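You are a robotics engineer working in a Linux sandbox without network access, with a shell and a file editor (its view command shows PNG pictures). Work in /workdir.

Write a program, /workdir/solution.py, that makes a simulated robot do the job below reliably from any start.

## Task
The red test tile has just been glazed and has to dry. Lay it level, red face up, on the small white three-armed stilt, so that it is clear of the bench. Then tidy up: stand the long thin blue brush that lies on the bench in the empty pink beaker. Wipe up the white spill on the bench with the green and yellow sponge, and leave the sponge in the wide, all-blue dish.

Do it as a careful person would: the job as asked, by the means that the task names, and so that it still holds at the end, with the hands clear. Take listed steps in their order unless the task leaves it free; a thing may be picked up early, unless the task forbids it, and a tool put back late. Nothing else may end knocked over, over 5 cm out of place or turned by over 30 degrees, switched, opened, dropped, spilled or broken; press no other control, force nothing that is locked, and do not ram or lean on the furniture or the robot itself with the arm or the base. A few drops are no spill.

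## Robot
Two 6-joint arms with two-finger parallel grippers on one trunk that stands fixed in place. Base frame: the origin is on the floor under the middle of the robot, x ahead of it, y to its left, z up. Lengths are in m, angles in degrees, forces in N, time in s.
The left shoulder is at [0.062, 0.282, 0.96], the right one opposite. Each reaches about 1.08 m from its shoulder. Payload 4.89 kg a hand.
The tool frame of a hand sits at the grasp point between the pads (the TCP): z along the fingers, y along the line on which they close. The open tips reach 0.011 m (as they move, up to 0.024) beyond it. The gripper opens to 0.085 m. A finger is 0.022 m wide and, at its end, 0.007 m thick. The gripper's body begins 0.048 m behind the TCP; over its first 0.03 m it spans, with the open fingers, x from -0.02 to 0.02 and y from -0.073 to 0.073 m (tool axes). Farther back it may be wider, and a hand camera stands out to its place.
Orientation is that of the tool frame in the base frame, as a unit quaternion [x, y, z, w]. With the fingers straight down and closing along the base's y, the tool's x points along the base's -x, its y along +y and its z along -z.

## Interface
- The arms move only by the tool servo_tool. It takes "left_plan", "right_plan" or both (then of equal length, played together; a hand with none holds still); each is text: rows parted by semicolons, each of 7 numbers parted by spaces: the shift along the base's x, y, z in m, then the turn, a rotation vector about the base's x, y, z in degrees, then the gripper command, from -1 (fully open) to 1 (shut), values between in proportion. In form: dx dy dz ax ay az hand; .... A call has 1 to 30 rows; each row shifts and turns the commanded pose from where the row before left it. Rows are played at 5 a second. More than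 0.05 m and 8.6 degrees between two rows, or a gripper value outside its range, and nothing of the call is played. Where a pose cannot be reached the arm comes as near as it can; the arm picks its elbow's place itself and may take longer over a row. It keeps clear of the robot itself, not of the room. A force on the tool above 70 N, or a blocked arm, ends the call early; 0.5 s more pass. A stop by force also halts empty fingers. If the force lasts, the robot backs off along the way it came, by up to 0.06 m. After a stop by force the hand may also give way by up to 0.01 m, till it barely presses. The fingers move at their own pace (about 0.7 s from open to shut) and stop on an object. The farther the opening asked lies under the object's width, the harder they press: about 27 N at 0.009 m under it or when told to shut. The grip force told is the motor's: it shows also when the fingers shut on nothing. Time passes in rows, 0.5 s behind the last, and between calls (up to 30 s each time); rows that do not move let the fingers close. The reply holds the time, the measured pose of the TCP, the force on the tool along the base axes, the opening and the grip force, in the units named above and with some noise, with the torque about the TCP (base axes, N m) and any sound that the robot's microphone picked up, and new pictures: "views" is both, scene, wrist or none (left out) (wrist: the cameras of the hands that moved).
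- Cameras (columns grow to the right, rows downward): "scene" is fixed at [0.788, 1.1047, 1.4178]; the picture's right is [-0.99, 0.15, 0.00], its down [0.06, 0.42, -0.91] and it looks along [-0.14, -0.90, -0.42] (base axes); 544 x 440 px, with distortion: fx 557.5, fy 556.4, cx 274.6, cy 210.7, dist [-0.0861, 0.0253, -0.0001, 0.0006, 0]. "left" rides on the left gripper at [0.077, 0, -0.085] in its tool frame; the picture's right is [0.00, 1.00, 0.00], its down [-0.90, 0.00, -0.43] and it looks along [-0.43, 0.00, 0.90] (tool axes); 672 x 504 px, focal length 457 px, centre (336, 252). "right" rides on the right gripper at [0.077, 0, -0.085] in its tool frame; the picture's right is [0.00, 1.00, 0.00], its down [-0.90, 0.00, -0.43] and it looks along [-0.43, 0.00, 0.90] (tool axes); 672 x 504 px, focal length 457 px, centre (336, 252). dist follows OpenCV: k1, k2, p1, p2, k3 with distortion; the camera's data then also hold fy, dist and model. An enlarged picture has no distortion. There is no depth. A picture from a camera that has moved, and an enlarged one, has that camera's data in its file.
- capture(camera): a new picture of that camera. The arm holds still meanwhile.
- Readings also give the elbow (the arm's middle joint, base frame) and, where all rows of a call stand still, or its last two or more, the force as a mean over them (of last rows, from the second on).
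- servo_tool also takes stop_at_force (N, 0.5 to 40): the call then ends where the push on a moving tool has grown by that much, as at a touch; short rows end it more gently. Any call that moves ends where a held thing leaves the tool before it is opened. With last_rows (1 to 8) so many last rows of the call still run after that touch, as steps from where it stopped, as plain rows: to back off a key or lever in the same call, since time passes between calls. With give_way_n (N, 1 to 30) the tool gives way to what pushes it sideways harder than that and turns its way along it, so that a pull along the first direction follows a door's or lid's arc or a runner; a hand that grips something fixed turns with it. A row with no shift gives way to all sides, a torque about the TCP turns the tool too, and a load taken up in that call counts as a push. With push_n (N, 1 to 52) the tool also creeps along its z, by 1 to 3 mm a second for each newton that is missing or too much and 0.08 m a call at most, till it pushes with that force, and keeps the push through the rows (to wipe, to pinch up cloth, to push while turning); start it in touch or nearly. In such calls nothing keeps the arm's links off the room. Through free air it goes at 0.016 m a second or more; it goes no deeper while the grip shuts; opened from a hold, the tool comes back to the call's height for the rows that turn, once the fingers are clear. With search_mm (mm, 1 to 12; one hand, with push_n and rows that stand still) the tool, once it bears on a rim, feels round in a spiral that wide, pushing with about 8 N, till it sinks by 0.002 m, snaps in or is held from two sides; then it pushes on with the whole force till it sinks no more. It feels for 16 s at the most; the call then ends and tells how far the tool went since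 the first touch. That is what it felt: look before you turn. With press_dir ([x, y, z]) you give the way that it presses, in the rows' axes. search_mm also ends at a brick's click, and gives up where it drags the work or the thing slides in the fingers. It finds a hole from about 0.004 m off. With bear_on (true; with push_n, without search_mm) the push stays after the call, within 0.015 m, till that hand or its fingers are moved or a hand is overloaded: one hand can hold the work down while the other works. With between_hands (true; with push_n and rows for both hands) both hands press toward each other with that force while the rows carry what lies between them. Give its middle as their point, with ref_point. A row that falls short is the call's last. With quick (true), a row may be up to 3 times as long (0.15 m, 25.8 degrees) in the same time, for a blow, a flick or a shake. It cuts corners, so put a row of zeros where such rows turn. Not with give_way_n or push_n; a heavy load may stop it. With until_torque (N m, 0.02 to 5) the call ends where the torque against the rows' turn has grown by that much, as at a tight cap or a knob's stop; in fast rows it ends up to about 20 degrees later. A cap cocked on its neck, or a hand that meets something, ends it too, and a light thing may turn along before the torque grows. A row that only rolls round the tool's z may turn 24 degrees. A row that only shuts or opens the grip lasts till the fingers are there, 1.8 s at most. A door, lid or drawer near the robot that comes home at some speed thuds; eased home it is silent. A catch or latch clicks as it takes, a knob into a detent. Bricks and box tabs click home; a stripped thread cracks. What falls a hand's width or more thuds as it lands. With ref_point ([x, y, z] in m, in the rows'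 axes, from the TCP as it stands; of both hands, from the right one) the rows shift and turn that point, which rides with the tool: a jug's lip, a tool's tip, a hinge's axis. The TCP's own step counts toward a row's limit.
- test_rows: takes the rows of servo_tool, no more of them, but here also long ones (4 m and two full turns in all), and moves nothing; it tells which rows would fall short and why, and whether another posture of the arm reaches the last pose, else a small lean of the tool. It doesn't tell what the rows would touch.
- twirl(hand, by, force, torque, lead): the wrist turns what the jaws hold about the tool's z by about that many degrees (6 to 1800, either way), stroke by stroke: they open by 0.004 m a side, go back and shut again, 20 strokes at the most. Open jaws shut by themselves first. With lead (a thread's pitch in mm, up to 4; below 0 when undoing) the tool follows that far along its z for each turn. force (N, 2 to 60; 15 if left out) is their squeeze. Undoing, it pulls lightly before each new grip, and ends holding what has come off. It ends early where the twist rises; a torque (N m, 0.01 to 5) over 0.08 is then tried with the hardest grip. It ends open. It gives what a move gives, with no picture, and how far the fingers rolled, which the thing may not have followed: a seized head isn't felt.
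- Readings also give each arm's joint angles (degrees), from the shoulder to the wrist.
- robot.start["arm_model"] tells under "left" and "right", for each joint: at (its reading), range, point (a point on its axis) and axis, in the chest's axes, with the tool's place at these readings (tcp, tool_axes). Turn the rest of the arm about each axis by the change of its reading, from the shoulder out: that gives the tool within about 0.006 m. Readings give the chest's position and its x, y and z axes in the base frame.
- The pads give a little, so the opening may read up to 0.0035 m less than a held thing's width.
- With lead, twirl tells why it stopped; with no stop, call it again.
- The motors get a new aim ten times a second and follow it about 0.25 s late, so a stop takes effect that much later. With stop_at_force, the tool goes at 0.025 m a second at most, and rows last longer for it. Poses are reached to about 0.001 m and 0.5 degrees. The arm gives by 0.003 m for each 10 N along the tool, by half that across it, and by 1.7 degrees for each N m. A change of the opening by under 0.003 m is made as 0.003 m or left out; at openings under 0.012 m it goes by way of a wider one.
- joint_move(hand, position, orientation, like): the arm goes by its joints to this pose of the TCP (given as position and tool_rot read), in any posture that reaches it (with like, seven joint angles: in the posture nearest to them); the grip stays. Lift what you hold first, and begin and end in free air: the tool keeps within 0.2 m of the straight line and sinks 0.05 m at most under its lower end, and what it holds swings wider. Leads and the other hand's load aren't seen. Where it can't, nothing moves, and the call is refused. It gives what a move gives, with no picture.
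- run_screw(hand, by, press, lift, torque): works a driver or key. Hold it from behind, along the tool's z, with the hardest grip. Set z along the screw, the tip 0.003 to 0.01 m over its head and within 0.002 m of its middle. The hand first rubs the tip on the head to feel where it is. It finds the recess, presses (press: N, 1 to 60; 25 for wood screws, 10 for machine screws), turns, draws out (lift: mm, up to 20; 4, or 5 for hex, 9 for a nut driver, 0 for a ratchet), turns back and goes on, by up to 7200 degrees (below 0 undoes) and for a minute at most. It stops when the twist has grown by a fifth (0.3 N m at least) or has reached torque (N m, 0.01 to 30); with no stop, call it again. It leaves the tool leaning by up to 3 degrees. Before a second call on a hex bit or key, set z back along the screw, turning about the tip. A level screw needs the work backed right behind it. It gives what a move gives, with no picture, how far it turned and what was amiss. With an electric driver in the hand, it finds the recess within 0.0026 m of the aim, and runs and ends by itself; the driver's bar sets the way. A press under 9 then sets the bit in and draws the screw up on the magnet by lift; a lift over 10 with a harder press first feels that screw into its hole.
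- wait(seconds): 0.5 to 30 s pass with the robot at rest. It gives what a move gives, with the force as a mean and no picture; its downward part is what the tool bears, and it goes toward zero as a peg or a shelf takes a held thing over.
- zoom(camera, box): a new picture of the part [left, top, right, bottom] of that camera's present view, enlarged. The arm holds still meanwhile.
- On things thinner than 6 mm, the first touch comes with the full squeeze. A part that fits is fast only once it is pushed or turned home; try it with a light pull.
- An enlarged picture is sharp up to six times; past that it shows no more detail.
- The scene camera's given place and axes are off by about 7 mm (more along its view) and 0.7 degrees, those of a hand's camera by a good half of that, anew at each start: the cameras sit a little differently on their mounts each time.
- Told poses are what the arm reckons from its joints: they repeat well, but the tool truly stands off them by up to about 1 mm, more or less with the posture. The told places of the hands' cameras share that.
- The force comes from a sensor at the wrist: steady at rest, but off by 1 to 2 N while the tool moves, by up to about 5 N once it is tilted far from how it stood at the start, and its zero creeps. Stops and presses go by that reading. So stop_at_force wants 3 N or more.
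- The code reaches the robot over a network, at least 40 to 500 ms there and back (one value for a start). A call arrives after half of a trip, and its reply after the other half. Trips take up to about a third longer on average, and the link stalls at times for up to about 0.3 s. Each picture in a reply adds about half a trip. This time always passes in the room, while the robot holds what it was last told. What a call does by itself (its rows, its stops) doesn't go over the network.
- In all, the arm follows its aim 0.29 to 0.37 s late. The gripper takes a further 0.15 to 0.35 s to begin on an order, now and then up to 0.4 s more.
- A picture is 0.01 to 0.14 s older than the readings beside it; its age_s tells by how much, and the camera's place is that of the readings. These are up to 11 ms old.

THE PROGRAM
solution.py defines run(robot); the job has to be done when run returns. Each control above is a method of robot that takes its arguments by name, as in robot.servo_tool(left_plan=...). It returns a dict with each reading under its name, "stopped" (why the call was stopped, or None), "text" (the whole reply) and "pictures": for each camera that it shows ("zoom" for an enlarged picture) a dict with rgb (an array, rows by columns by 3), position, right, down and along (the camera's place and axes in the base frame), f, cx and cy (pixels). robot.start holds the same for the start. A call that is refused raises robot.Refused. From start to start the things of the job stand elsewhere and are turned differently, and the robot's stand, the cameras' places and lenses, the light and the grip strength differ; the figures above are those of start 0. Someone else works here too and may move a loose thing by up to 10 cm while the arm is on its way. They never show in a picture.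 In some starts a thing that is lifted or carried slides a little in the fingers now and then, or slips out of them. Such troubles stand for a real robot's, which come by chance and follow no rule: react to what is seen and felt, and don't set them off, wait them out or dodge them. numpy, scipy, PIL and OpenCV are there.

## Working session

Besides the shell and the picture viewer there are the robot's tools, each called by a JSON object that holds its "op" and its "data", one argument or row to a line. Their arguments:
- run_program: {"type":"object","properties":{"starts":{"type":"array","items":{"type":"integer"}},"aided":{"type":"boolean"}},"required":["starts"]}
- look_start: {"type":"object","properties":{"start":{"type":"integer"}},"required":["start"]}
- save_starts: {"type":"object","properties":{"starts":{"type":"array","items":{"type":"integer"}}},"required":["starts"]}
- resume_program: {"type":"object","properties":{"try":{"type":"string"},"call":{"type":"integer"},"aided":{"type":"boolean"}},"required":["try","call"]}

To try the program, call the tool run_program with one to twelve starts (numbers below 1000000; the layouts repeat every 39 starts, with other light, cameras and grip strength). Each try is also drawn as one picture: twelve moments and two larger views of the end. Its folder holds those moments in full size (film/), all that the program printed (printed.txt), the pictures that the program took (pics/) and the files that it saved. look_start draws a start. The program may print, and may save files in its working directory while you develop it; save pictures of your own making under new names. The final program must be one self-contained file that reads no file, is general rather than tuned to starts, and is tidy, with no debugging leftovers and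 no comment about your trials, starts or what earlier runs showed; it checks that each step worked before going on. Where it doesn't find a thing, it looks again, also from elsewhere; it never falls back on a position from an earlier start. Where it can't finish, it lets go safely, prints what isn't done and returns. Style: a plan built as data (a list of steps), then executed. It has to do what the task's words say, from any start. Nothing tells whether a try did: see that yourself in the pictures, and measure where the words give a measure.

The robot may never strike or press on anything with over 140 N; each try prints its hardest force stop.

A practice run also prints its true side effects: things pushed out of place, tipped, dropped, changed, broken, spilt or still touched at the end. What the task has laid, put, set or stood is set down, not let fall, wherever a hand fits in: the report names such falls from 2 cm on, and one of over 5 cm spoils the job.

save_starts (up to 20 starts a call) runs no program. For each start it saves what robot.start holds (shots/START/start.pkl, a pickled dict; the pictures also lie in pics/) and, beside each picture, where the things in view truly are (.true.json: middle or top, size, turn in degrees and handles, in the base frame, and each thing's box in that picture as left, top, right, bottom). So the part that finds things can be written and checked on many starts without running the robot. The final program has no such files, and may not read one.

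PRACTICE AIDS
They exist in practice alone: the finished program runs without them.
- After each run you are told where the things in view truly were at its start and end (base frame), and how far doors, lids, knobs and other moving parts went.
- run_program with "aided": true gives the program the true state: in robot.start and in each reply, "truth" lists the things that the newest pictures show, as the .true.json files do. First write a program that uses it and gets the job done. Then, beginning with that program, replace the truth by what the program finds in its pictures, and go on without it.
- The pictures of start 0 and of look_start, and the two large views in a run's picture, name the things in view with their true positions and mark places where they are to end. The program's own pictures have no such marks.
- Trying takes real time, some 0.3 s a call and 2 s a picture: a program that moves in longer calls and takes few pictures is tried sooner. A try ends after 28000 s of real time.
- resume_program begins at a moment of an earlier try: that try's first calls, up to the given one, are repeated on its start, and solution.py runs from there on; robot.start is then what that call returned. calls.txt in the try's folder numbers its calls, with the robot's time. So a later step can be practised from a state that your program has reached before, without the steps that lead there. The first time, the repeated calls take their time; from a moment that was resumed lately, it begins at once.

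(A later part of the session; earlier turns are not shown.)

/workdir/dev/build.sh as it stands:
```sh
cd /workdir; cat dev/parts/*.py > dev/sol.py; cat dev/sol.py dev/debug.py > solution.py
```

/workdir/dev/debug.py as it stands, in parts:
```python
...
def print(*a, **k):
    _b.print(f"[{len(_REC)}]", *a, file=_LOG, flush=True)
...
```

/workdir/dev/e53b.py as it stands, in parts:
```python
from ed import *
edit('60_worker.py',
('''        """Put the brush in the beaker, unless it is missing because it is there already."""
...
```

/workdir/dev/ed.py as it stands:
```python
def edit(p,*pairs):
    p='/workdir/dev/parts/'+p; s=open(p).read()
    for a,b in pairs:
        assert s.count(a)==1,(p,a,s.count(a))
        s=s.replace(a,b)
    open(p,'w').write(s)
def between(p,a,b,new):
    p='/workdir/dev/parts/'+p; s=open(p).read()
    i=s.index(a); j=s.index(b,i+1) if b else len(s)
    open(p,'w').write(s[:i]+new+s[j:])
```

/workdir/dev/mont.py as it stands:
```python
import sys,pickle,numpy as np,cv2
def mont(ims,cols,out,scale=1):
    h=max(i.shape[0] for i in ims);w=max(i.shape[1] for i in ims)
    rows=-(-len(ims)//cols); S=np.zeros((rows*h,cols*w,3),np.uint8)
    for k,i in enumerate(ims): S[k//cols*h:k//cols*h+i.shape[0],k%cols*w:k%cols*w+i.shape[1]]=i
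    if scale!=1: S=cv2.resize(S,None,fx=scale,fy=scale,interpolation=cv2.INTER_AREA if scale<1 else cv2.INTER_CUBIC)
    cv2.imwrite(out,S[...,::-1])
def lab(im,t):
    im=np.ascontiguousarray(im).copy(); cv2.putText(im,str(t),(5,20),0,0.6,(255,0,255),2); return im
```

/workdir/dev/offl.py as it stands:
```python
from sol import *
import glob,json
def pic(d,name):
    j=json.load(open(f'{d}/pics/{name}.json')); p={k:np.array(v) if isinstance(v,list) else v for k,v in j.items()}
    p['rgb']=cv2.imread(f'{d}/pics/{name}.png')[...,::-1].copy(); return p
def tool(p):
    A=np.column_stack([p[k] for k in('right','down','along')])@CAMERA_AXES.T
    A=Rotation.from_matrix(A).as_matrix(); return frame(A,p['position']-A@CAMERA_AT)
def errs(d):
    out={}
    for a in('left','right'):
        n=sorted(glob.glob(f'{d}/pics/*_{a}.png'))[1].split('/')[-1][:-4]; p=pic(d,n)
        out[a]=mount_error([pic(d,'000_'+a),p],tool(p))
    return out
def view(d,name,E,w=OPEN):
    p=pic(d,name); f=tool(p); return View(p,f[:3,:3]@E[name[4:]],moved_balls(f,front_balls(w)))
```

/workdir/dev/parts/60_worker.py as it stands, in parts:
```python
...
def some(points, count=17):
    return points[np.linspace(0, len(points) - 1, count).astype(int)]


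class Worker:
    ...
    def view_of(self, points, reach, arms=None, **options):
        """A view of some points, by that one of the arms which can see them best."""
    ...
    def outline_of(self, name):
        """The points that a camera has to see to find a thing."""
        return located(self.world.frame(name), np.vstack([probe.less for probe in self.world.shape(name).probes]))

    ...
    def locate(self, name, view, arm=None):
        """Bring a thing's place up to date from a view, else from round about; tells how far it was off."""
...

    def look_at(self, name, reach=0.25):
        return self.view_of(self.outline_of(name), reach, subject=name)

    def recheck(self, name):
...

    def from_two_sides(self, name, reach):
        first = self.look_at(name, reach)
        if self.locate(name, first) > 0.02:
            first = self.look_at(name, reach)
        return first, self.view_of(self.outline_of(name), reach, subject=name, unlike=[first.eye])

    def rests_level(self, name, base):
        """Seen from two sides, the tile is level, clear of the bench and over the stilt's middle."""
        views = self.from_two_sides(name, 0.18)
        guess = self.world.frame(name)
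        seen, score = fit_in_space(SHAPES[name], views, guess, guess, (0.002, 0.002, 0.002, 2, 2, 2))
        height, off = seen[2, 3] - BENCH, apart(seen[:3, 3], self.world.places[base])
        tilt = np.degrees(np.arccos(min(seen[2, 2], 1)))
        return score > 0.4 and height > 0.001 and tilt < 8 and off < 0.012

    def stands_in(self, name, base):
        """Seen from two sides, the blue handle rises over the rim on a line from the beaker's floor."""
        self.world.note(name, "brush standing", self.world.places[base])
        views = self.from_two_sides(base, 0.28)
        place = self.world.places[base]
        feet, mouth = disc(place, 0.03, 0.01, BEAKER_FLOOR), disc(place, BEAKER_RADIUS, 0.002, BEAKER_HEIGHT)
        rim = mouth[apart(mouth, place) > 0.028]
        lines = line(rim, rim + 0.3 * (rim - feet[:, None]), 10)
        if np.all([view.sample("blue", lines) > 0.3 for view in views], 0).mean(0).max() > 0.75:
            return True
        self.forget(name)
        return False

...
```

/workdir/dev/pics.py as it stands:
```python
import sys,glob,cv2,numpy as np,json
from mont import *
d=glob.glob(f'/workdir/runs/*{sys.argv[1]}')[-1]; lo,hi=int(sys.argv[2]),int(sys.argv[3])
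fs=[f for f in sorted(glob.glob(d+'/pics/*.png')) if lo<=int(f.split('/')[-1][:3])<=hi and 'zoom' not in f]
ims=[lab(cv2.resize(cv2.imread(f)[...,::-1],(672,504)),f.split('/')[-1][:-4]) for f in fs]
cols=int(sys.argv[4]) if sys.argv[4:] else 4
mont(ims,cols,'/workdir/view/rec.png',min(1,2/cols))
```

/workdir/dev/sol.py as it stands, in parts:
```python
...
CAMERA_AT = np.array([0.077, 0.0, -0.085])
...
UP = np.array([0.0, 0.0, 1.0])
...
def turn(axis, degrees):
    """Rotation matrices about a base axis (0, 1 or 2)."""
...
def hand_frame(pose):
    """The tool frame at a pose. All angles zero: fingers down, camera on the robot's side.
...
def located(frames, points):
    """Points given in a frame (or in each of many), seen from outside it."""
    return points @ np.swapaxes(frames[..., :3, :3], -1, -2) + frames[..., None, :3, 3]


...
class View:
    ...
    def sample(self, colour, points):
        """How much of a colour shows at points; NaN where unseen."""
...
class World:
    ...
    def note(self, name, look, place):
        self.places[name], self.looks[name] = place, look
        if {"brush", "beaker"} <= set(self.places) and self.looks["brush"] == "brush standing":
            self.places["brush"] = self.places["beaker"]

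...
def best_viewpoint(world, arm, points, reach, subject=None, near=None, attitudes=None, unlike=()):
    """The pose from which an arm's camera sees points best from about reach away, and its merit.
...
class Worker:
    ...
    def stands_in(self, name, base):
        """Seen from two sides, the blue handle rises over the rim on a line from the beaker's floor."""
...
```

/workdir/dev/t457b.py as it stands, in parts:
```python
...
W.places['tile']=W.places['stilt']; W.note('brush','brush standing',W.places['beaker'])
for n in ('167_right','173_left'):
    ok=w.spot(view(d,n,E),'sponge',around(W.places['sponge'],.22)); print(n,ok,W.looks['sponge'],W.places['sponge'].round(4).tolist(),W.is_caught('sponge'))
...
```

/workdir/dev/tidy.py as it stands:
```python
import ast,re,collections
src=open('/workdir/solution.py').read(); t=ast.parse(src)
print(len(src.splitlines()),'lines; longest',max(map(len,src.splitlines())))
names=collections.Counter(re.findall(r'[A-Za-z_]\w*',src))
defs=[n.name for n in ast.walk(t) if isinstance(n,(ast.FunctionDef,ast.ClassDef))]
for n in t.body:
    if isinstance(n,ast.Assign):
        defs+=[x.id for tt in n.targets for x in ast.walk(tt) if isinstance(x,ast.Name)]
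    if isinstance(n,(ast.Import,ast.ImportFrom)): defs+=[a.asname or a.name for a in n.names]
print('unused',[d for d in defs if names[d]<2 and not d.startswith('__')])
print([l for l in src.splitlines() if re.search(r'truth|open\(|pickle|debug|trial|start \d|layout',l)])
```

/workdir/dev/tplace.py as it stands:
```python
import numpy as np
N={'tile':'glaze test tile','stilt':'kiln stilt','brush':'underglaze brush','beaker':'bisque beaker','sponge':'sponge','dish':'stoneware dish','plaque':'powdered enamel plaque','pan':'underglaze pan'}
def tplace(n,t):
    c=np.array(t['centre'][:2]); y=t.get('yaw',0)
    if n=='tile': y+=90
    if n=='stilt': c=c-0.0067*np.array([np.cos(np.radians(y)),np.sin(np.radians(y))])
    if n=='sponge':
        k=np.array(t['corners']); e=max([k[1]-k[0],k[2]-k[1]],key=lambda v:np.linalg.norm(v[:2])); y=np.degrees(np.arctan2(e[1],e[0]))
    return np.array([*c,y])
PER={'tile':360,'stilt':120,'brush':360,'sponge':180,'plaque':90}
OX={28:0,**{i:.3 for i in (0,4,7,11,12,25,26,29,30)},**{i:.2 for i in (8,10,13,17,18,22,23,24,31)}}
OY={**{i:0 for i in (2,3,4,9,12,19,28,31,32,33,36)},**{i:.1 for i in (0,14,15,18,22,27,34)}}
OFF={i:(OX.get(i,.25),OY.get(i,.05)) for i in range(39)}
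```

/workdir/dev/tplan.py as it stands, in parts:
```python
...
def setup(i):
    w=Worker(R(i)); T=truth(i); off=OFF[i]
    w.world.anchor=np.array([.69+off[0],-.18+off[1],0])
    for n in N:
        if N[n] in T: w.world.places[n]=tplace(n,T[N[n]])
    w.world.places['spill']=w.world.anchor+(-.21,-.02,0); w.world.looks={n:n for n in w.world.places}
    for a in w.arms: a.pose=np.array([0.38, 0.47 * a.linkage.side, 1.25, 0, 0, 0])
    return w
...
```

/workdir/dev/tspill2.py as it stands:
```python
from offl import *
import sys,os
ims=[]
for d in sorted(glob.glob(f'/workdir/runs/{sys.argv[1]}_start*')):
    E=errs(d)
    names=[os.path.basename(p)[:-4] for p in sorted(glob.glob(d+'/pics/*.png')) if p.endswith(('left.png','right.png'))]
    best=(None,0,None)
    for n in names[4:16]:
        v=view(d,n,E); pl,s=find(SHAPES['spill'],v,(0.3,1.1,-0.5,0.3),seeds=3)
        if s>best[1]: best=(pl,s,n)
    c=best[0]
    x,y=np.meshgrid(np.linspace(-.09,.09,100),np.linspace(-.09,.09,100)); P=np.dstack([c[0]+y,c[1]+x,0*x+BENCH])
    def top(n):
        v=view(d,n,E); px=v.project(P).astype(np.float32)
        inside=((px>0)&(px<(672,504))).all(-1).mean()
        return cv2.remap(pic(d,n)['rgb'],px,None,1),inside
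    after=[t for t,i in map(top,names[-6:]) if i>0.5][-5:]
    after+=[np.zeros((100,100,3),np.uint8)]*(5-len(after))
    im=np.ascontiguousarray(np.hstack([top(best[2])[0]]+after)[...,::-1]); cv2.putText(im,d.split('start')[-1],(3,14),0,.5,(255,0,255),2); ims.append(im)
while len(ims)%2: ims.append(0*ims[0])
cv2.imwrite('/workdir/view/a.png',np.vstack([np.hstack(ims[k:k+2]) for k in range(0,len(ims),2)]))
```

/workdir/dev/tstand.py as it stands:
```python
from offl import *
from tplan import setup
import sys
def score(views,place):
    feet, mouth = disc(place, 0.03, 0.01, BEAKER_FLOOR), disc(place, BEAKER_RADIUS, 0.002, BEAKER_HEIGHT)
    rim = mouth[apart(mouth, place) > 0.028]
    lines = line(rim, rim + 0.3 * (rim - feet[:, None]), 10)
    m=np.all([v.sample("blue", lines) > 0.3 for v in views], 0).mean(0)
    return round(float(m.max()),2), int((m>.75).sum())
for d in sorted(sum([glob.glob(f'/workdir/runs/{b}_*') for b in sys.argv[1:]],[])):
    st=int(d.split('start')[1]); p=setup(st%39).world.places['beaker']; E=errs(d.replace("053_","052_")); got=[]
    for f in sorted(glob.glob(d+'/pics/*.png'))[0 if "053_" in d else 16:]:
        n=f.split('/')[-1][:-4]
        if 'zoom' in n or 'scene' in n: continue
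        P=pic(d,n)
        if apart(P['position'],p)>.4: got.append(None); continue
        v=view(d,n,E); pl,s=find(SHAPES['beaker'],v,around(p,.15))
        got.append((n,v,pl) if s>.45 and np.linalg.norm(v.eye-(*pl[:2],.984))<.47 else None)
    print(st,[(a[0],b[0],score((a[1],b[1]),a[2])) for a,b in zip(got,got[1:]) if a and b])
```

View /workdir/view/rec.png

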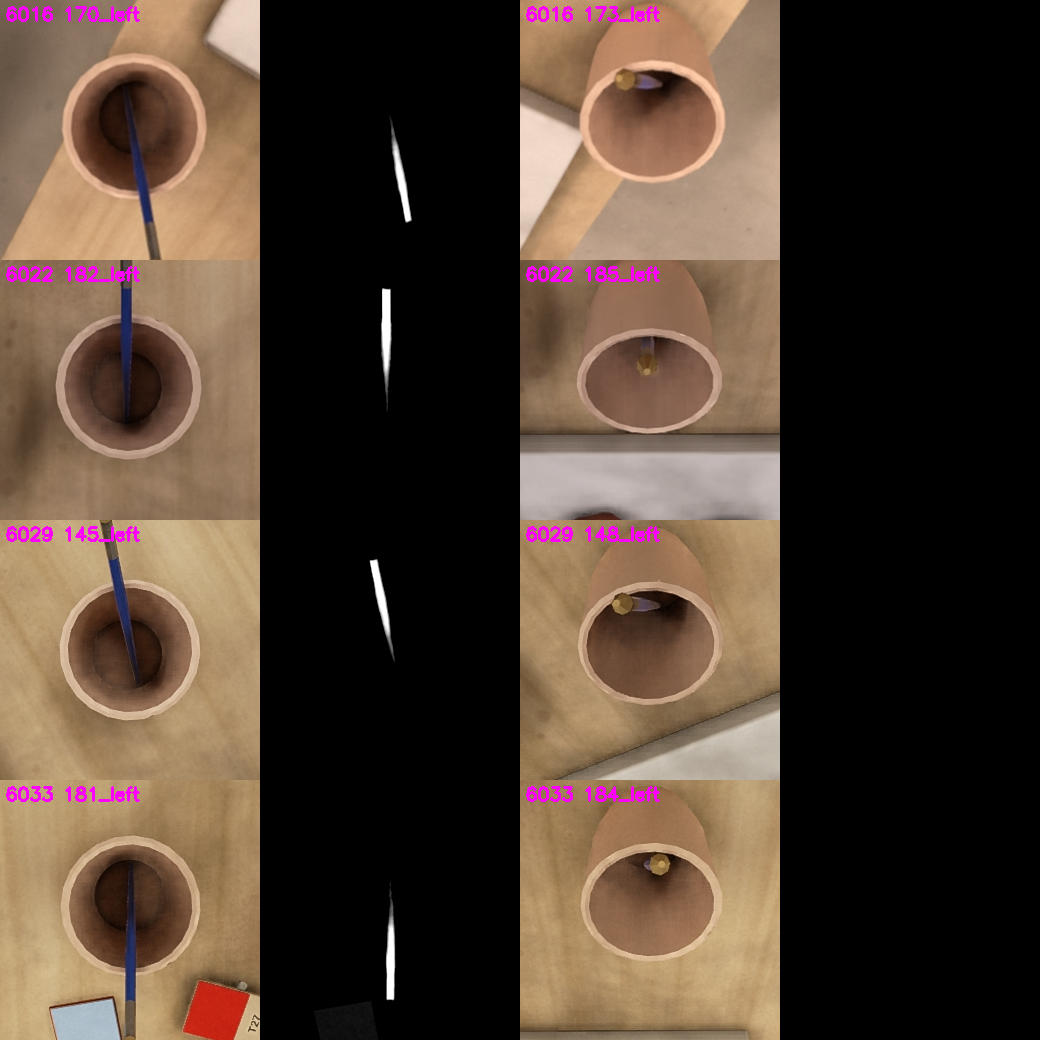

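```bash
cd /workdir/dev && cat > e56.py <<'EOF'
from ed import *
edit('60_worker.py',
('''    def from_two_sides(self, name, reach):
        first = self.look_at(name, reach)
        if self.locate(name, first) > 0.02:
            first = self.look_at(name, reach)
        return first, self.view_of(self.outline_of(name), reach, subject=name, unlike=[first.eye])
''','''    def inspect(self, name, reach):
        """A view of a thing where it now is."""
        view = self.look_at(name, reach)
        return view if self.locate(name, view) < 0.02 else self.look_at(name, reach)
'''),
('''        views = self.from_two_sides(name, 0.18)
''','''        views = [self.inspect(name, 0.18)]
        views.append(self.look_at(name, 0.18, unlike=[views[0].eye]))
'''),
('''    def look_at(self, name, reach=0.25):
        return self.view_of(self.outline_of(name), reach, subject=name)
''','''    def look_at(self, name, reach=0.25, unlike=()):
        return self.view_of(self.outline_of(name), reach, subject=name, unlike=unlike)
'''),
('''        """Seen from two sides, the blue handle rises over the rim on a line from the beaker's floor."""
''','''        """Seen from above and from across its lean, the handle rises over the rim on a line from the floor."""
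'''),
('''        views = self.from_two_sides(base, 0.28)
''','''        view = self.inspect(base, 0.28)
'''),
('''        if np.all([view.sample("blue", lines) > 0.3 for view in views], 0).mean(0).max() > 0.75:
            return True
''','''        blue = view.sample("blue", lines) > 0.3
        lean = (rim[np.argmax(blue.sum((0, 1)))] - mouth.mean(0)) * 4
        lengthwise = [mouth.mean(0) + 0.25 * UP + side * lean for side in (1, -1)]
        blue &= self.look_at(base, 0.28, unlike=[view.eye, *lengthwise]).sample("blue", lines) > 0.3
        if blue.mean(0).max() > 0.75:
            return True
'''))
EOF
python e56.py; sh build.sh; cat > tside.py <<'EOF'
from tplan import *
res=[]
for i in range(0,39,2):
    w=setup(i); W=w.world; p=W.places['beaker']; W.note('brush','brush standing',p); c=np.array([*p[:2],.984])
    for b in (-135,-90,-30,30,90,170):
        pts=some(w.outline_of('beaker')); u=turn(2,b)[:,0]
        for a in w.arms: a.pose=np.array([0.38,0.47*a.linkage.side,1.25,0,0,0.])
        def pick(unlike):
            o=[(*best_viewpoint(W,a,pts,.28,subject='beaker',unlike=unlike),a) for a in w.arms]; pose,_,a=max(o,key=lambda x:x[1]); a.pose=pose
            return located(hand_frame(pose),CAMERA_AT[None])[0]
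        e1=pick([]); e2=pick([e1,c+.25*UP+.14*u,c+.25*UP-.14*u])
        n=np.cross(u,UP); ax=u*np.sin(.54)+UP*np.cos(.54); q=c+.045*u+.015*UP
        s1,s2=[(e-q)/np.linalg.norm(e-q) for e in (e1,e2)]
        p1,p2=[np.cross(s,ax)/np.linalg.norm(np.cross(s,ax)) for s in (s1,s2)]
        res.append((i,b,np.degrees(np.arccos(s1@ax)),np.degrees(np.arccos(s2@ax)),np.degrees(np.arccos(abs(p1@p2)))))
res=np.array(res); np.set_printoptions(precision=0,suppress=True)
print(np.percentile(res[:,2:],[0,5,25,50,100],axis=0)); print(res[np.argsort(res[:,2:].min(1))[:8]])
EOF
python tside.py; python pics.py 055_start6033 228 345 6
```

```text
[[26. 46. 19.]
 [32. 47. 34.]
 [37. 53. 49.]
 [41. 60. 53.]
 [54. 78. 88.]]
[[ 34. -90.  43.  78.  19.]
 [  2.  90.  43.  77.  19.]
 [ 14.  90.  43.  78.  19.]
 [ 26.  90.  37.  78.  25.]
 [  4.  90.  37.  78.  25.]
 [ 34. 170.  26.  54.  68.]
 [  2. 170.  26.  55.  67.]
 [ 14. 170.  27.  65.  43.]]
```

View /workdir/view/rec.png

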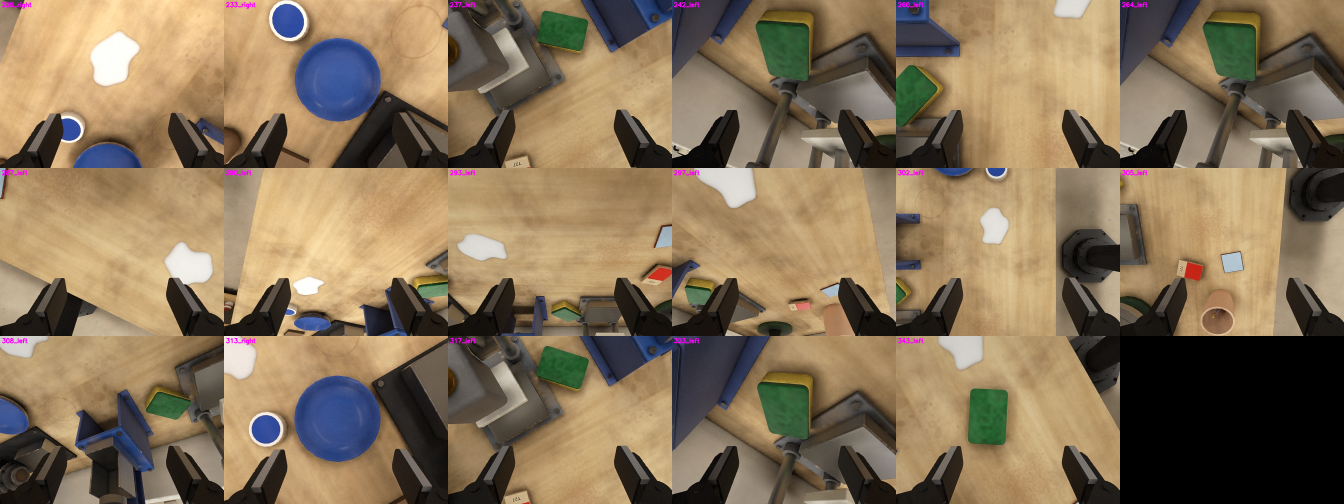

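```bash
cd /workdir/dev && python - <<'EOF'
from offl import *
from tplan import setup
for d,st,a,b in (('055_start6022',6022,'189_left','192_left'),('055_start6039',6039,'170_left','173_left'),('053_start5037',5037,'159_left','163_left'),('053_start5037',5037,'283_left','287_left'),('055_start6036',6036,'123_left','126_left')):
    d='/workdir/runs/'+d; E=errs(d.replace('053_','052_')); w=setup(st%39); vs=[view(d,a,E),view(d,b,E)]; w.finished={'tile','stilt'}
    def look_at(name,reach=.25,unlike=()):
        if unlike: print('  unlike',[np.round(e-(*w.world.places['beaker'][:2],.984),2).tolist() for e in unlike])
        return vs.pop(0)
    w.look_at=look_at; print(st,w.stands_in('brush','beaker'),'brush' in w.world.places)
EOF
cd /workdir && cp dev/sol.py solution.py && cp dev/sol.py dev/sol_056.py && python dev/tidy.py
```

```text
  unlike [[0.0, -0.02, 0.27], [0.0, -0.12, 0.25], [-0.0, 0.12, 0.25]]
6022 True True
  unlike [[-0.0, 0.01, 0.27], [-0.05, -0.11, 0.25], [0.05, 0.11, 0.25]]
6039 True True
  unlike [[-0.07, 0.04, 0.25], [-0.11, 0.07, 0.25], [0.11, -0.07, 0.25]]
5037 False False
  unlike [[-0.0, -0.01, 0.27], [-0.07, -0.16, 0.25], [0.07, 0.16, 0.25]]
5037 False False
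  unlike [[0.0, 0.0, 0.27], [-0.17, -0.05, 0.25], [0.17, 0.05, 0.25]]
6036 False False
1790 lines; longest 120
unused ['run']
[]
```

{"op": "run_program", "data": {
  "starts": [7022,7025,7028,7031,7034,7037,7041,7044,7046,7051,7054,7058]
}}

```text
start 7022: the program ran to its end; ended at 329 s after 177 calls; force stops 0; side effects: none; picture: runs/056_start7022/film.png
truly, at the start (base frame, m): glaze test tile middle [0.887, 0.057, 0.884], turned -149.0 degrees; kiln stilt middle [0.897, -0.064, 0.884], turned 64.0 degrees; underglaze brush middle [0.865, 0.2, 0.884], turned -141.0 degrees; bisque beaker middle [0.683, 0.444, 0.932], turned 134.0 degrees; sponge middle [0.717, -0.026, 0.896]; stoneware dish middle [0.863, -0.42, 0.896], turned -90.0 degrees; underglaze pan middle [0.734, -0.38, 0.89], turned -90.0 degrees
truly, at the end (base frame, m): glaze test tile middle [0.894, -0.071, 0.892], turned 165.0 degrees; kiln stilt middle [0.897, -0.065, 0.884], turned 64.0 degrees; underglaze brush middle [0.683, 0.417, 0.973], turned -79.0 degrees; bisque beaker middle [0.683, 0.444, 0.932], turned 134.0 degrees; sponge middle [0.862, -0.417, 0.908]; stoneware dish middle [0.863, -0.42, 0.896], turned -90.0 degrees; clay slug middle [0.63, -0.55, 0.902], turned -90.0 degrees
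truly, parts that move: clay extruder ram slides from 0 (shut) to 75 (open) mm: -0 at the start, -0 to -0 on the way, -0 at the end; clay extruder lever turns from 0 (shut) to 70 (open) degrees: -0 at the start, -0 to -0 on the way, -0 at the end; clay bench stamps drawer slides from 0 (shut) to 317 (open) mm: 0 at the start, 0 to 0 on the way, 0 at the end; tile press lever turns from 0 (shut) to 70 (open) degrees: -0 at the start, -0 to -0 on the way, -0 at the end; tile press ram slides from 0 (shut) to 60 (open) mm: -0 at the start, -0 to -0 on the way, -0 at the end; pug mill lid turns from 0 (shut) to 100 (open) degrees: -0 at the start, -0 to -0 on the way, -0 at the end; banding wheel top turns from 0 (shut) to 360 (open) degrees: -0 at the start, -0 to -0 on the way, -0 at the end; clay bench cloths drawer slides from 0 (shut) to 317 (open) mm: 0 at the start, 0 to 0 on the way, 0 at the end

start 7025: the program ran to its end; ended at 339 s after 193 calls; force stops 0; side effects: none; picture: runs/056_start7025/film.png
truly, at the start (base frame, m): glaze test tile middle [0.68, 0.113, 0.884], turned -11.0 degrees; kiln stilt middle [0.59, -0.016, 0.884], turned 48.0 degrees; underglaze brush middle [0.791, 0.334, 0.884], turned -14.0 degrees; bisque beaker middle [0.654, 0.443, 0.932], turned 113.0 degrees; sponge middle [0.806, 0.184, 0.896]; stoneware dish middle [0.86, -0.264, 0.895], turned -90.0 degrees
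truly, at the end (base frame, m): glaze test tile middle [0.585, -0.022, 0.892], turned -30.0 degrees; underglaze brush middle [0.65, 0.418, 0.974], turned -90.0 degrees; bisque beaker middle [0.654, 0.443, 0.932], turned 113.0 degrees; sponge middle [0.859, -0.263, 0.907]; stoneware dish middle [0.86, -0.264, 0.895], turned -90.0 degrees; clay slug middle [0.63, -0.5, 0.902], turned -90.0 degrees
truly, parts that move: clay extruder ram slides from 0 (shut) to 75 (open) mm: -0 at the start, -0 to -0 on the way, -0 at the end; clay extruder lever turns from 0 (shut) to 70 (open) degrees: -0 at the start, -0 to -0 on the way, -0 at the end; clay bench stamps drawer slides from 0 (shut) to 317 (open) mm: 0 at the start, 0 to 0 on the way, 0 at the end; tile press lever turns from 0 (shut) to 70 (open) degrees: -0 at the start, -0 to -0 on the way, -0 at the end; tile press ram slides from 0 (shut) to 60 (open) mm: -0 at the start, -0 to -0 on the way, -0 at the end; banding wheel top turns from 0 (shut) to 360 (open) degrees: -0 at the start, -0 to -0 on the way, -0 at the end; clay bench tools drawer slides from 0 (shut) to 317 (open) mm: 0 at the start, 0 to 0 on the way, 0 at the end

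start 7028: the program ran to its end; ended at 293 s after 184 calls; force stops 0; side effects: none; picture: runs/056_start7028/film.png
truly, at the start (base frame, m): glaze test tile middle [0.602, 0.046, 0.884], turned 5.0 degrees; kiln stilt middle [0.834, 0.123, 0.884], turned 55.0 degrees; underglaze brush middle [0.802, 0.258, 0.884], turned -54.0 degrees; bisque beaker middle [0.721, 0.419, 0.932], turned -137.0 degrees; sponge middle [0.833, 0.001, 0.896]; stoneware dish middle [0.802, -0.442, 0.895], turned -159.0 degrees; underglaze pan middle [0.653, -0.33, 0.89], turned -90.0 degrees
truly, at the end (base frame, m): glaze test tile middle [0.829, 0.117, 0.892], turned 89.0 degrees; kiln stilt middle [0.834, 0.123, 0.884], turned 55.0 degrees; underglaze brush middle [0.719, 0.393, 0.972], turned -95.0 degrees; bisque beaker middle [0.721, 0.419, 0.932], turned -137.0 degrees; sponge middle [0.802, -0.444, 0.907]; stoneware dish middle [0.802, -0.442, 0.895], turned -159.0 degrees; clay slug middle [0.58, -0.5, 0.902], turned -90.0 degrees
truly, parts that move: clay extruder ram slides from 0 (shut) to 75 (open) mm: -0 at the start, -0 to -0 on the way, -0 at the end; clay extruder lever turns from 0 (shut) to 70 (open) degrees: -0 at the start, -0 to -0 on the way, -0 at the end; tile press lever turns from 0 (shut) to 70 (open) degrees: -0 at the start, -0 to -0 on the way, -0 at the end; clay bench stamps drawer slides from 0 (shut) to 317 (open) mm: 0 at the start, 0 to 0 on the way, 0 at the end; tile press ram slides from 0 (shut) to 60 (open) mm: -0 at the start, -0 to -0 on the way, -0 at the end; pug mill lid turns from 0 (shut) to 100 (open) degrees: -0 at the start, -0 to -0 on the way, -0 at the end; banding wheel top turns from 0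 (shut) to 360 (open) degrees: -0 at the start, -0 to -0 on the way, -0 at the end; clay bench sponges drawer slides from 0 (shut) to 317 (open) mm: 0 at the start, 0 to 0 on the way, 0 at the end

start 7031: the program ran to its end; ended at 282 s after 177 calls; force stops 0; side effects: none; picture: runs/056_start7031/film.png
truly, at the start (base frame, m): glaze test tile middle [0.749, 0.097, 0.884], turned -97.0 degrees; kiln stilt middle [0.918, 0.079, 0.884], turned -80.0 degrees; underglaze brush middle [0.832, 0.192, 0.884], turned 94.0 degrees; bisque beaker middle [0.672, 0.514, 0.932], turned -61.0 degrees; sponge middle [0.728, -0.014, 0.896]; stoneware dish middle [0.994, -0.282, 0.895], turned 166.0 degrees
truly, at the end (base frame, m): glaze test tile middle [0.919, 0.087, 0.892], turned -30.0 degrees; kiln stilt middle [0.918, 0.079, 0.884], turned -80.0 degrees; underglaze brush middle [0.694, 0.528, 0.973], turned 29.0 degrees; bisque beaker middle [0.672, 0.514, 0.932], turned -61.0 degrees; sponge middle [0.995, -0.281, 0.907]; stoneware dish middle [0.994, -0.282, 0.895], turned 166.0 degrees
truly, parts that move: clay extruder ram slides from 0 (shut) to 75 (open) mm: -0 at the start, -0 to -0 on the way, -0 at the end; clay bench stamps drawer slides from 0 (shut) to 317 (open) mm: 0 at the start, 0 to 0 on the way, 0 at the end; clay extruder lever turns from 0 (shut) to 70 (open) degrees: -0 at the start, -0 to -0 on the way, -0 at the end; tile press lever turns from 0 (shut) to 70 (open) degrees: -0 at the start, -0 to -0 on the way, -0 at the end; tile press ram slides from 0 (shut) to 60 (open) mm: -0 at the start, -0 to -0 on the way, -0 at the end; banding wheel top turns from 0 (shut) to 360 (open) degrees: -0 at the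 start, -0 to -0 on the way, -0 at the end; clay bench sponges drawer slides from 0 (shut) to 317 (open) mm: 0 at the start, 0 to 0 on the way, 0 at the end; clay bench cloths drawer slides from 0 (shut) to 317 (open) mm: 0 at the start, 0 to 0 on the way, 0 at the end

start 7034: the program ran to its end; ended at 615 s after 294 calls; force stops 0; side effects: none; picture: runs/056_start7034/film.png
truly, at the start (base frame, m): glaze test tile middle [0.593, 0.235, 0.884], turned 90.0 degrees; kiln stilt middle [0.658, -0.002, 0.884], turned 103.0 degrees; underglaze brush middle [0.78, 0.221, 0.884], turned -57.0 degrees; bisque beaker middle [0.733, 0.478, 0.932], turned -26.0 degrees; sponge middle [0.982, 0.056, 0.896]; stoneware dish middle [0.984, -0.232, 0.895], turned -11.0 degrees
truly, at the end (base frame, m): glaze test tile middle [0.66, -0.01, 0.892], turned 135.0 degrees; kiln stilt middle [0.658, -0.002, 0.884], turned 103.0 degrees; underglaze brush middle [0.735, 0.453, 0.974], turned -91.0 degrees; bisque beaker middle [0.733, 0.478, 0.932], turned -26.0 degrees; sponge middle [0.985, -0.23, 0.907]; stoneware dish middle [0.984, -0.232, 0.895], turned -11.0 degrees; clay slug middle [0.63, -0.45, 0.902], turned -90.0 degrees
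truly, parts that move: clay extruder ram slides from 0 (shut) to 75 (open) mm: -0 at the start, -0 to -0 on the way, -0 at the end; clay extruder lever turns from 0 (shut) to 70 (open) degrees: -0 at the start, -0 to -0 on the way, -0 at the end; clay bench stamps drawer slides from 0 (shut) to 317 (open) mm: 0 at the start, 0 to 0 on the way, 0 at the end; tile press lever turns from 0 (shut) to 70 (open) degrees: -0 at the start, -0 to -0 on the way, -0 at the end; tile press ram slides from 0 (shut) to 60 (open) mm: -0 at the start, -0 to -0 on the way, -0 at the end; clay bench cloths drawer slides from 0 (shut) to 317 (open) mm: 0 at the start, 0 to 0 on the way, 0 at the end; banding wheel top turns from 0 (shut) to 360 (open) degrees: -0 at the start, -0 to -0 on the way, -0 at the end; clay bench sponges drawer slides from 0 (shut) to 317 (open) mm: 0 at the start, 0 to 0 on the way, 0 at the end
Trouble: the left hand did not get to its pose (stopped in row 11 (left hand): the held thing left the tool; the commanded pose is now the measured one).
Trouble: the left hand did not get to its pose (stopped in row 3 (left hand): the held thing left the tool; the commanded pose is now the measured one).

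start 7037: the program ran to its end; ended at 331 s after 184 calls; force stops 0; side effects: none; picture: runs/056_start7037/film.png
truly, at the start (base frame, m): glaze test tile middle [0.756, -0.033, 0.884], turned 159.0 degrees; kiln stilt middle [0.597, -0.003, 0.884], turned 136.0 degrees; underglaze brush middle [0.834, 0.17, 0.884], turned -99.0 degrees; bisque beaker middle [0.625, 0.427, 0.932], turned 159.0 degrees; sponge middle [0.68, 0.12, 0.896]; stoneware dish middle [0.811, -0.462, 0.895], turned -88.0 degrees; powdered enamel plaque middle [0.647, 0.23, 0.882], turned -80.0 degrees; underglaze pan middle [0.677, -0.33, 0.89], turned -90.0 degrees; clay slug middle [0.58, -0.5, 0.902], turned -90.0 degrees; tile press lever middle [0.943, 0.108, 1.233], turned to -0.0 degrees (shut 0.0, open 70.0)
truly, at the end (base frame, m): glaze test tile middle [0.6, -0.009, 0.892], turned 165.0 degrees; underglaze brush middle [0.617, 0.402, 0.972], turned -107.0 degrees; bisque beaker middle [0.625, 0.427, 0.932], turned 159.0 degrees; sponge middle [0.812, -0.463, 0.908]; stoneware dish middle [0.811, -0.462, 0.895], turned -88.0 degrees; clay slug middle [0.58, -0.5, 0.902], turned -90.0 degrees
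truly, parts that move: tile press lever turns from 0 (shut) to 70 (open) degrees: -0 at the start, -0 to -0 on the way, -0 at the end; clay extruder ram slides from 0 (shut) to 75 (open) mm: -0 at the start, -0 to -0 on the way, -0 at the end; clay extruder lever turns from 0 (shut) to 70 (open) degrees: -0 at the start, -0 to -0 on the way, -0 at the end; clay bench stamps drawer slides from 0 (shut) to 317 (open) mm: 0 at the start, 0 to 0 on the way, 0 at the end; tile press ram slides from 0 (shut) to 60 (open) mm: -0 at the start, -0 to -0 on the way, -0 at the end; pug mill lid turns from 0 (shut) to 100 (open) degrees: -0 at the start, -0 to -0 on the way, -0 at the end; banding wheel top turns from 0 (shut) to 360 (open) degrees: -0 at the start, -0 to -0 on the way, -0 at the end; clay bench cloths drawer slides from 0 (shut) to 317 (open) mm: 0 at the start, 0 to 0 on the way, 0 at the end

start 7041: the program ran to its end; ended at 351 s after 214 calls; force stops 0; side effects: none; picture: runs/056_start7041/film.png
truly, at the start (base frame, m): glaze test tile middle [0.702, 0.088, 0.884], turned 100.0 degrees; kiln stilt middle [0.607, 0.174, 0.884], turned 163.0 degrees; underglaze brush middle [0.872, 0.307, 0.884], turned 10.0 degrees; bisque beaker middle [0.773, 0.408, 0.932], turned 101.0 degrees; sponge middle [0.939, -0.013, 0.896]; stoneware dish middle [0.851, -0.37, 0.895], turned -90.0 degrees
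truly, at the end (base frame, m): glaze test tile middle [0.613, 0.172, 0.892], turned 30.0 degrees; underglaze brush middle [0.776, 0.382, 0.974], turned -90.0 degrees; bisque beaker middle [0.773, 0.408, 0.932], turned 101.0 degrees; sponge middle [0.851, -0.371, 0.907]; stoneware dish middle [0.851, -0.37, 0.895], turned -90.0 degrees; clay slug middle [0.63, -0.5, 0.902], turned -90.0 degrees
truly, parts that move: clay extruder ram slides from 0 (shut) to 75 (open) mm: -0 at the start, -0 to -0 on the way, -0 at the end; clay extruder lever turns from 0 (shut) to 70 (open) degrees: -0 at the start, -0 to -0 on the way, -0 at the end; clay bench stamps drawer slides from 0 (shut) to 317 (open) mm: 0 at the start, 0 to 0 on the way, 0 at the end; tile press lever turns from 0 (shut) to 70 (open) degrees: -0 at the start, -0 to -0 on the way, -0 at the end; tile press ram slides from 0 (shut) to 60 (open) mm: -0 at the start, -0 to -0 on the way, -0 at the end; pug mill lid turns from 0 (shut) to 100 (open) degrees: -0 at the start, -0 to -0 on the way, -0 at the end; clay bench cloths drawer slides from 0 (shut) to 317 (open) mm: 0 at the start, 0 to 0 on the way, 0 at the end; banding wheel top turns from 0 (shut) to 360 (open) degrees: -0 at the start, -0 to -0 on the way, -0 at the end

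start 7044: the program ran to its end; ended at 411 s after 218 calls; force stops 0; side effects: none; picture: runs/056_start7044/film.png
truly, at the start (base frame, m): glaze test tile middle [0.773, 0.111, 0.884], turned 40.0 degrees; kiln stilt middle [0.56, 0.059, 0.884], turned -144.0 degrees; underglaze brush middle [0.699, 0.085, 0.884], turned 90.0 degrees; bisque beaker middle [0.68, 0.401, 0.932], turned -29.0 degrees; sponge middle [0.819, -0.018, 0.896]; stoneware dish middle [0.767, -0.461, 0.895], turned 5.0 degrees; powdered enamel plaque middle [0.606, 0.23, 0.882], turned -80.0 degrees
truly, at the end (base frame, m): glaze test tile middle [0.565, 0.064, 0.892], turned 45.0 degrees; underglaze brush middle [0.668, 0.377, 0.974], turned -105.0 degrees; bisque beaker middle [0.68, 0.401, 0.932], turned -29.0 degrees; sponge middle [0.768, -0.462, 0.907]; stoneware dish middle [0.767, -0.461, 0.895], turned 5.0 degrees; clay slug middle [0.58, -0.5, 0.902], turned -90.0 degrees
truly, parts that move: clay extruder ram slides from 0 (shut) to 75 (open) mm: -0 at the start, -0 to -0 on the way, -0 at the end; clay extruder lever turns from 0 (shut) to 70 (open) degrees: -0 at the start, -0 to -0 on the way, -0 at the end; tile press lever turns from 0 (shut) to 70 (open) degrees: -0 at the start, -0 to -0 on the way, -0 at the end; clay bench stamps drawer slides from 0 (shut) to 317 (open) mm: 0 at the start, 0 to 0 on the way, 0 at the end; tile press ram slides from 0 (shut) to 60 (open) mm: -0 at the start, -0 to -0 on the way, -0 at the end; pug mill lid turns from 0 (shut) to 100 (open) degrees: -0 at the start, -0 to -0 on the way, -0 at the end; banding wheel top turns from 0 (shut) to 360 (open) degrees: -0 at the start, -0 to -0 on the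 way, -0 at the end; clay bench sponges drawer slides from 0 (shut) to 317 (open) mm: 0 at the start, 0 to 0 on the way, 0 at the end
Trouble: the left hand did not get to its pose (stopped in row 3 (left hand): the held thing left the tool; the commanded pose is now the measured one).

start 7046: the program ran to its end; ended at 358 s after 189 calls; force stops 0; side effects: none; picture: runs/056_start7046/film.png
truly, at the start (base frame, m): glaze test tile middle [0.648, -0.055, 0.884], turned -49.0 degrees; kiln stilt middle [0.893, 0.22, 0.884], turned -67.0 degrees; underglaze brush middle [0.82, 0.009, 0.884], turned 49.0 degrees; bisque beaker middle [0.917, 0.469, 0.932], turned -165.0 degrees; sponge middle [1.0, 0.017, 0.896]; stoneware dish middle [0.854, -0.454, 0.895], turned 8.0 degrees; underglaze pan middle [0.776, -0.33, 0.89], turned -90.0 degrees; clay slug middle [0.68, -0.5, 0.902], turned -90.0 degrees
truly, at the end (base frame, m): glaze test tile middle [0.889, 0.23, 0.892], turned -45.0 degrees; kiln stilt middle [0.893, 0.22, 0.884], turned -67.0 degrees; underglaze brush middle [0.93, 0.493, 0.974], turned 48.0 degrees; bisque beaker middle [0.917, 0.469, 0.932], turned -165.0 degrees; sponge middle [0.856, -0.453, 0.907]; stoneware dish middle [0.854, -0.454, 0.895], turned 8.0 degrees
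truly, parts that move: clay extruder ram slides from 0 (shut) to 75 (open) mm: -0 at the start, -0 to -0 on the way, -0 at the end; clay bench stamps drawer slides from 0 (shut) to 317 (open) mm: 0 at the start, 0 to 0 on the way, 0 at the end; clay extruder lever turns from 0 (shut) to 70 (open) degrees: -0 at the start, -0 to -0 on the way, -0 at the end; tile press lever turns from 0 (shut) to 70 (open) degrees: -0 at the start, -0 to -0 on the way, -0 at the end; tile press ram slides from 0 (shut) to 60 (open) mm: -0 at the start, -0 to -0 on the way, -0 at the end; pug mill lid turns from 0 (shut) to 100 (open) degrees: -0 at the start, -0 to -0 on the way, -0 at the end; clay bench cloths drawer slides from 0 (shut) to 317 (open) mm: 0 at the start, 0 to 0 on the way, 0 at the end; banding wheel top turns from 0 (shut) to 360 (open) degrees: -0 at the start, -0 to -0 on the way, -0 at the end

start 7051: the program ran to its end; ended at 288 s after 184 calls; force stops 0; side effects: none; picture: runs/056_start7051/film.png
truly, at the start (base frame, m): glaze test tile middle [0.683, -0.082, 0.884], turned 133.0 degrees; kiln stilt middle [0.537, 0.05, 0.884], turned 53.0 degrees; underglaze brush middle [0.751, 0.256, 0.884], turned 116.0 degrees; bisque beaker middle [0.556, 0.449, 0.932], turned -124.0 degrees; sponge middle [0.827, -0.085, 0.896]; stoneware dish middle [0.794, -0.476, 0.895], turned -99.0 degrees
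truly, at the end (base frame, m): glaze test tile middle [0.533, 0.045, 0.892], turned 120.0 degrees; underglaze brush middle [0.534, 0.464, 0.974], turned 136.0 degrees; bisque beaker middle [0.556, 0.449, 0.932], turned -124.0 degrees; sponge middle [0.797, -0.477, 0.907]; stoneware dish middle [0.794, -0.476, 0.895], turned -99.0 degrees; clay slug middle [0.58, -0.55, 0.902], turned -90.0 degrees
truly, parts that move: clay extruder ram slides from 0 (shut) to 75 (open) mm: -0 at the start, -0 to -0 on the way, -0 at the end; clay extruder lever turns from 0 (shut) to 70 (open) degrees: -0 at the start, -0 to -0 on the way, -0 at the end; tile press lever turns from 0 (shut) to 70 (open) degrees: -0 at the start, -0 to -0 on the way, -0 at the end; clay bench stamps drawer slides from 0 (shut) to 317 (open) mm: 0 at the start, 0 to 0 on the way, 0 at the end; tile press ram slides from 0 (shut) to 60 (open) mm: -0 at the start, -0 to -0 on the way, -0 at the end; pug mill lid turns from 0 (shut) to 100 (open) degrees: -0 at the start, -0 to -0 on the way, -0 at the end; clay bench cloths drawer slides from 0 (shut) to 317 (open) mm: 0 at the start, 0 to 0 on the way, 0 at the end; banding wheel top turns from 0 (shut) to 360 (open) degrees: -0 at the start, -0 to -0 on the way, -0 at the end

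start 7054: the program ran to its end; ended at 366 s after 194 calls; force stops 0; side effects: none; picture: runs/056_start7054/film.png
truly, at the start (base frame, m): glaze test tile middle [0.727, 0.097, 0.884], turned 0.0 degrees; kiln stilt middle [0.595, 0.195, 0.884], turned 107.0 degrees; underglaze brush middle [0.839, 0.273, 0.884], turned 29.0 degrees; bisque beaker middle [0.685, 0.446, 0.932], turned 165.0 degrees; sponge middle [0.791, -0.021, 0.896]; stoneware dish middle [0.848, -0.346, 0.895], turned -94.0 degrees
truly, at the end (base frame, m): glaze test tile middle [0.597, 0.188, 0.892], turned -75.0 degrees; kiln stilt middle [0.595, 0.195, 0.884], turned 107.0 degrees; underglaze brush middle [0.683, 0.421, 0.974], turned -90.0 degrees; bisque beaker middle [0.685, 0.446, 0.932], turned 165.0 degrees; sponge middle [0.848, -0.345, 0.907]; stoneware dish middle [0.848, -0.346, 0.895], turned -94.0 degrees; clay slug middle [0.63, -0.5, 0.902], turned -90.0 degrees
truly, parts that move: clay extruder ram slides from 0 (shut) to 75 (open) mm: -0 at the start, -0 to -0 on the way, -0 at the end; clay extruder lever turns from 0 (shut) to 70 (open) degrees: -0 at the start, -0 to -0 on the way, -0 at the end; clay bench stamps drawer slides from 0 (shut) to 317 (open) mm: 0 at the start, 0 to 0 on the way, 0 at the end; tile press lever turns from 0 (shut) to 70 (open) degrees: -0 at the start, -0 to -0 on the way, -0 at the end; tile press ram slides from 0 (shut) to 60 (open) mm: -0 at the start, -0 to -0 on the way, -0 at the end; pug mill lid turns from 0 (shut) to 100 (open) degrees: -0 at the start, -0 to -0 on the way, -0 at the end; banding wheel top turns from 0 (shut) to 360 (open) degrees: -0 at the start, -0 to -0 on the way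, -0 at the end; clay bench cloths drawer slides from 0 (shut) to 317 (open) mm: 0 at the start, 0 to 0 on the way, 0 at the end

start 7058: the program ran to its end; ended at 381 s after 230 calls; force stops 0; side effects: none; picture: runs/056_start7058/film.png
truly, at the start (base frame, m): glaze test tile middle [0.588, 0.078, 0.884], turned 142.0 degrees; kiln stilt middle [0.749, 0.192, 0.884], turned -125.0 degrees; underglaze brush middle [0.867, 0.34, 0.884], turned -123.0 degrees; bisque beaker middle [0.736, 0.325, 0.932], turned -24.0 degrees; sponge middle [0.973, 0.008, 0.896]; stoneware dish middle [0.85, -0.455, 0.895], turned -180.0 degrees; powdered enamel plaque middle [0.675, 0.23, 0.882], turned -80.0 degrees
truly, at the end (base frame, m): glaze test tile middle [0.753, 0.197, 0.892], turned 165.0 degrees; kiln stilt middle [0.749, 0.192, 0.884], turned -125.0 degrees; underglaze brush middle [0.725, 0.301, 0.973], turned -118.0 degrees; bisque beaker middle [0.736, 0.325, 0.932], turned -23.0 degrees; sponge middle [0.848, -0.453, 0.907]; stoneware dish middle [0.85, -0.455, 0.895], turned -180.0 degrees; clay slug middle [0.63, -0.5, 0.902], turned -90.0 degrees
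truly, parts that move: clay extruder ram slides from 0 (shut) to 75 (open) mm: -0 at the start, -0 to -0 on the way, -0 at the end; clay bench stamps drawer slides from 0 (shut) to 317 (open) mm: 0 at the start, 0 to 0 on the way, 0 at the end; tile press lever turns from 0 (shut) to 70 (open) degrees: -0 at the start, -0 to -0 on the way, -0 at the end; tile press ram slides from 0 (shut) to 60 (open) mm: -0 at the start, -0 to -0 on the way, -0 at the end; pug mill lid turns from 0 (shut) to 100 (open) degrees: -0 at the start, -0 to -0 on the way, -0 at the end; clay extruder lever turns from 0 (shut) to 70 (open) degrees: -0 at the start, -0 to -0 on the way, -0 at the end; banding wheel top turns from 0 (shut) to 360 (open) degrees: -0 at the start, -0 to -0 on the way, -0 at the end; clay bench sponges drawer slides from 0 (shut) to 317 (open) mm: 0 at the start, 0 to 0 on the way, 0 at the end
```

```bash
cd /workdir/dev; python tspill2.py 056 | tail -3; python tstand.py 056; grep -H . ../runs/056_*/printed.txt | cut -c9-120; cmp ../solution.py sol_056.py && cmp ../solution.py ../runs/056_start7058/solution.py && echo same; python - <<'EOF'
import glob,cv2
from mont import *
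ims=[]
for st in (7034,7044):
    fs=[f for f in sorted(glob.glob(f'/workdir/runs/056_start{st}/pics/*.png')) if 'zoom' not in f and int(f.split('/')[-1][:3])>55]
    ims+=[lab(cv2.imread(f)[...,::-1].copy(),f"{st} {f.split('/')[-1][:3]}") for f in fs[:(40 if st==7034 else 24)]]
mont(ims,8,'/workdir/view/rec.png',0.28)
EOF
```

```text
7022 [('130_left', '149_left', (0.0, 0)), ('149_left', '152_left', (1.0, 46))]
7025 [('150_left', '166_left', (0.0, 0)), ('166_left', '169_left', (1.0, 30))]
7028 [('133_left', '155_left', (0.0, 0)), ('155_left', '158_left', (1.0, 43))]
7031 [('121_left', '143_left', (0.0, 0)), ('143_left', '147_left', (1.0, 36))]
7034 [('176_left', '180_left', (0.0, 0)), ('180_left', '183_left', (0.0, 0)), ('219_left', '242_left', (0.0, 0)), ('242_left', '245_left', (1.0, 27))]
7037 [('131_left', '153_left', (0.0, 0)), ('153_left', '156_left', (1.0, 22))]
7041 [('141_left', '163_left', (0.0, 0)), ('163_left', '166_left', (1.0, 42))]
7044 [('174_left', '195_left', (0.0, 0)), ('195_left', '198_left', (1.0, 56))]
7046 [('119_left', '135_left', (0.0, 0)), ('135_left', '140_left', (1.0, 64))]
7051 [('131_left', '153_left', (0.0, 0)), ('153_left', '156_left', (1.0, 46))]
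7054 [('147_left', '169_left', (0.0, 0)), ('169_left', '172_left', (1.0, 45))]
7058 [('155_left', '179_left', (0.0, 0)), ('179_left', '183_left', (1.0, 45))]
056_start7034/printed.txt:Trouble: the left hand did not get to its pose (stopped in row 11 (left hand): the hel
056_start7034/printed.txt:Trouble: the left hand did not get to its pose (stopped in row 3 (left hand): the held
056_start7044/printed.txt:Trouble: the left hand did not get to its pose (stopped in row 3 (left hand): the held
same
```

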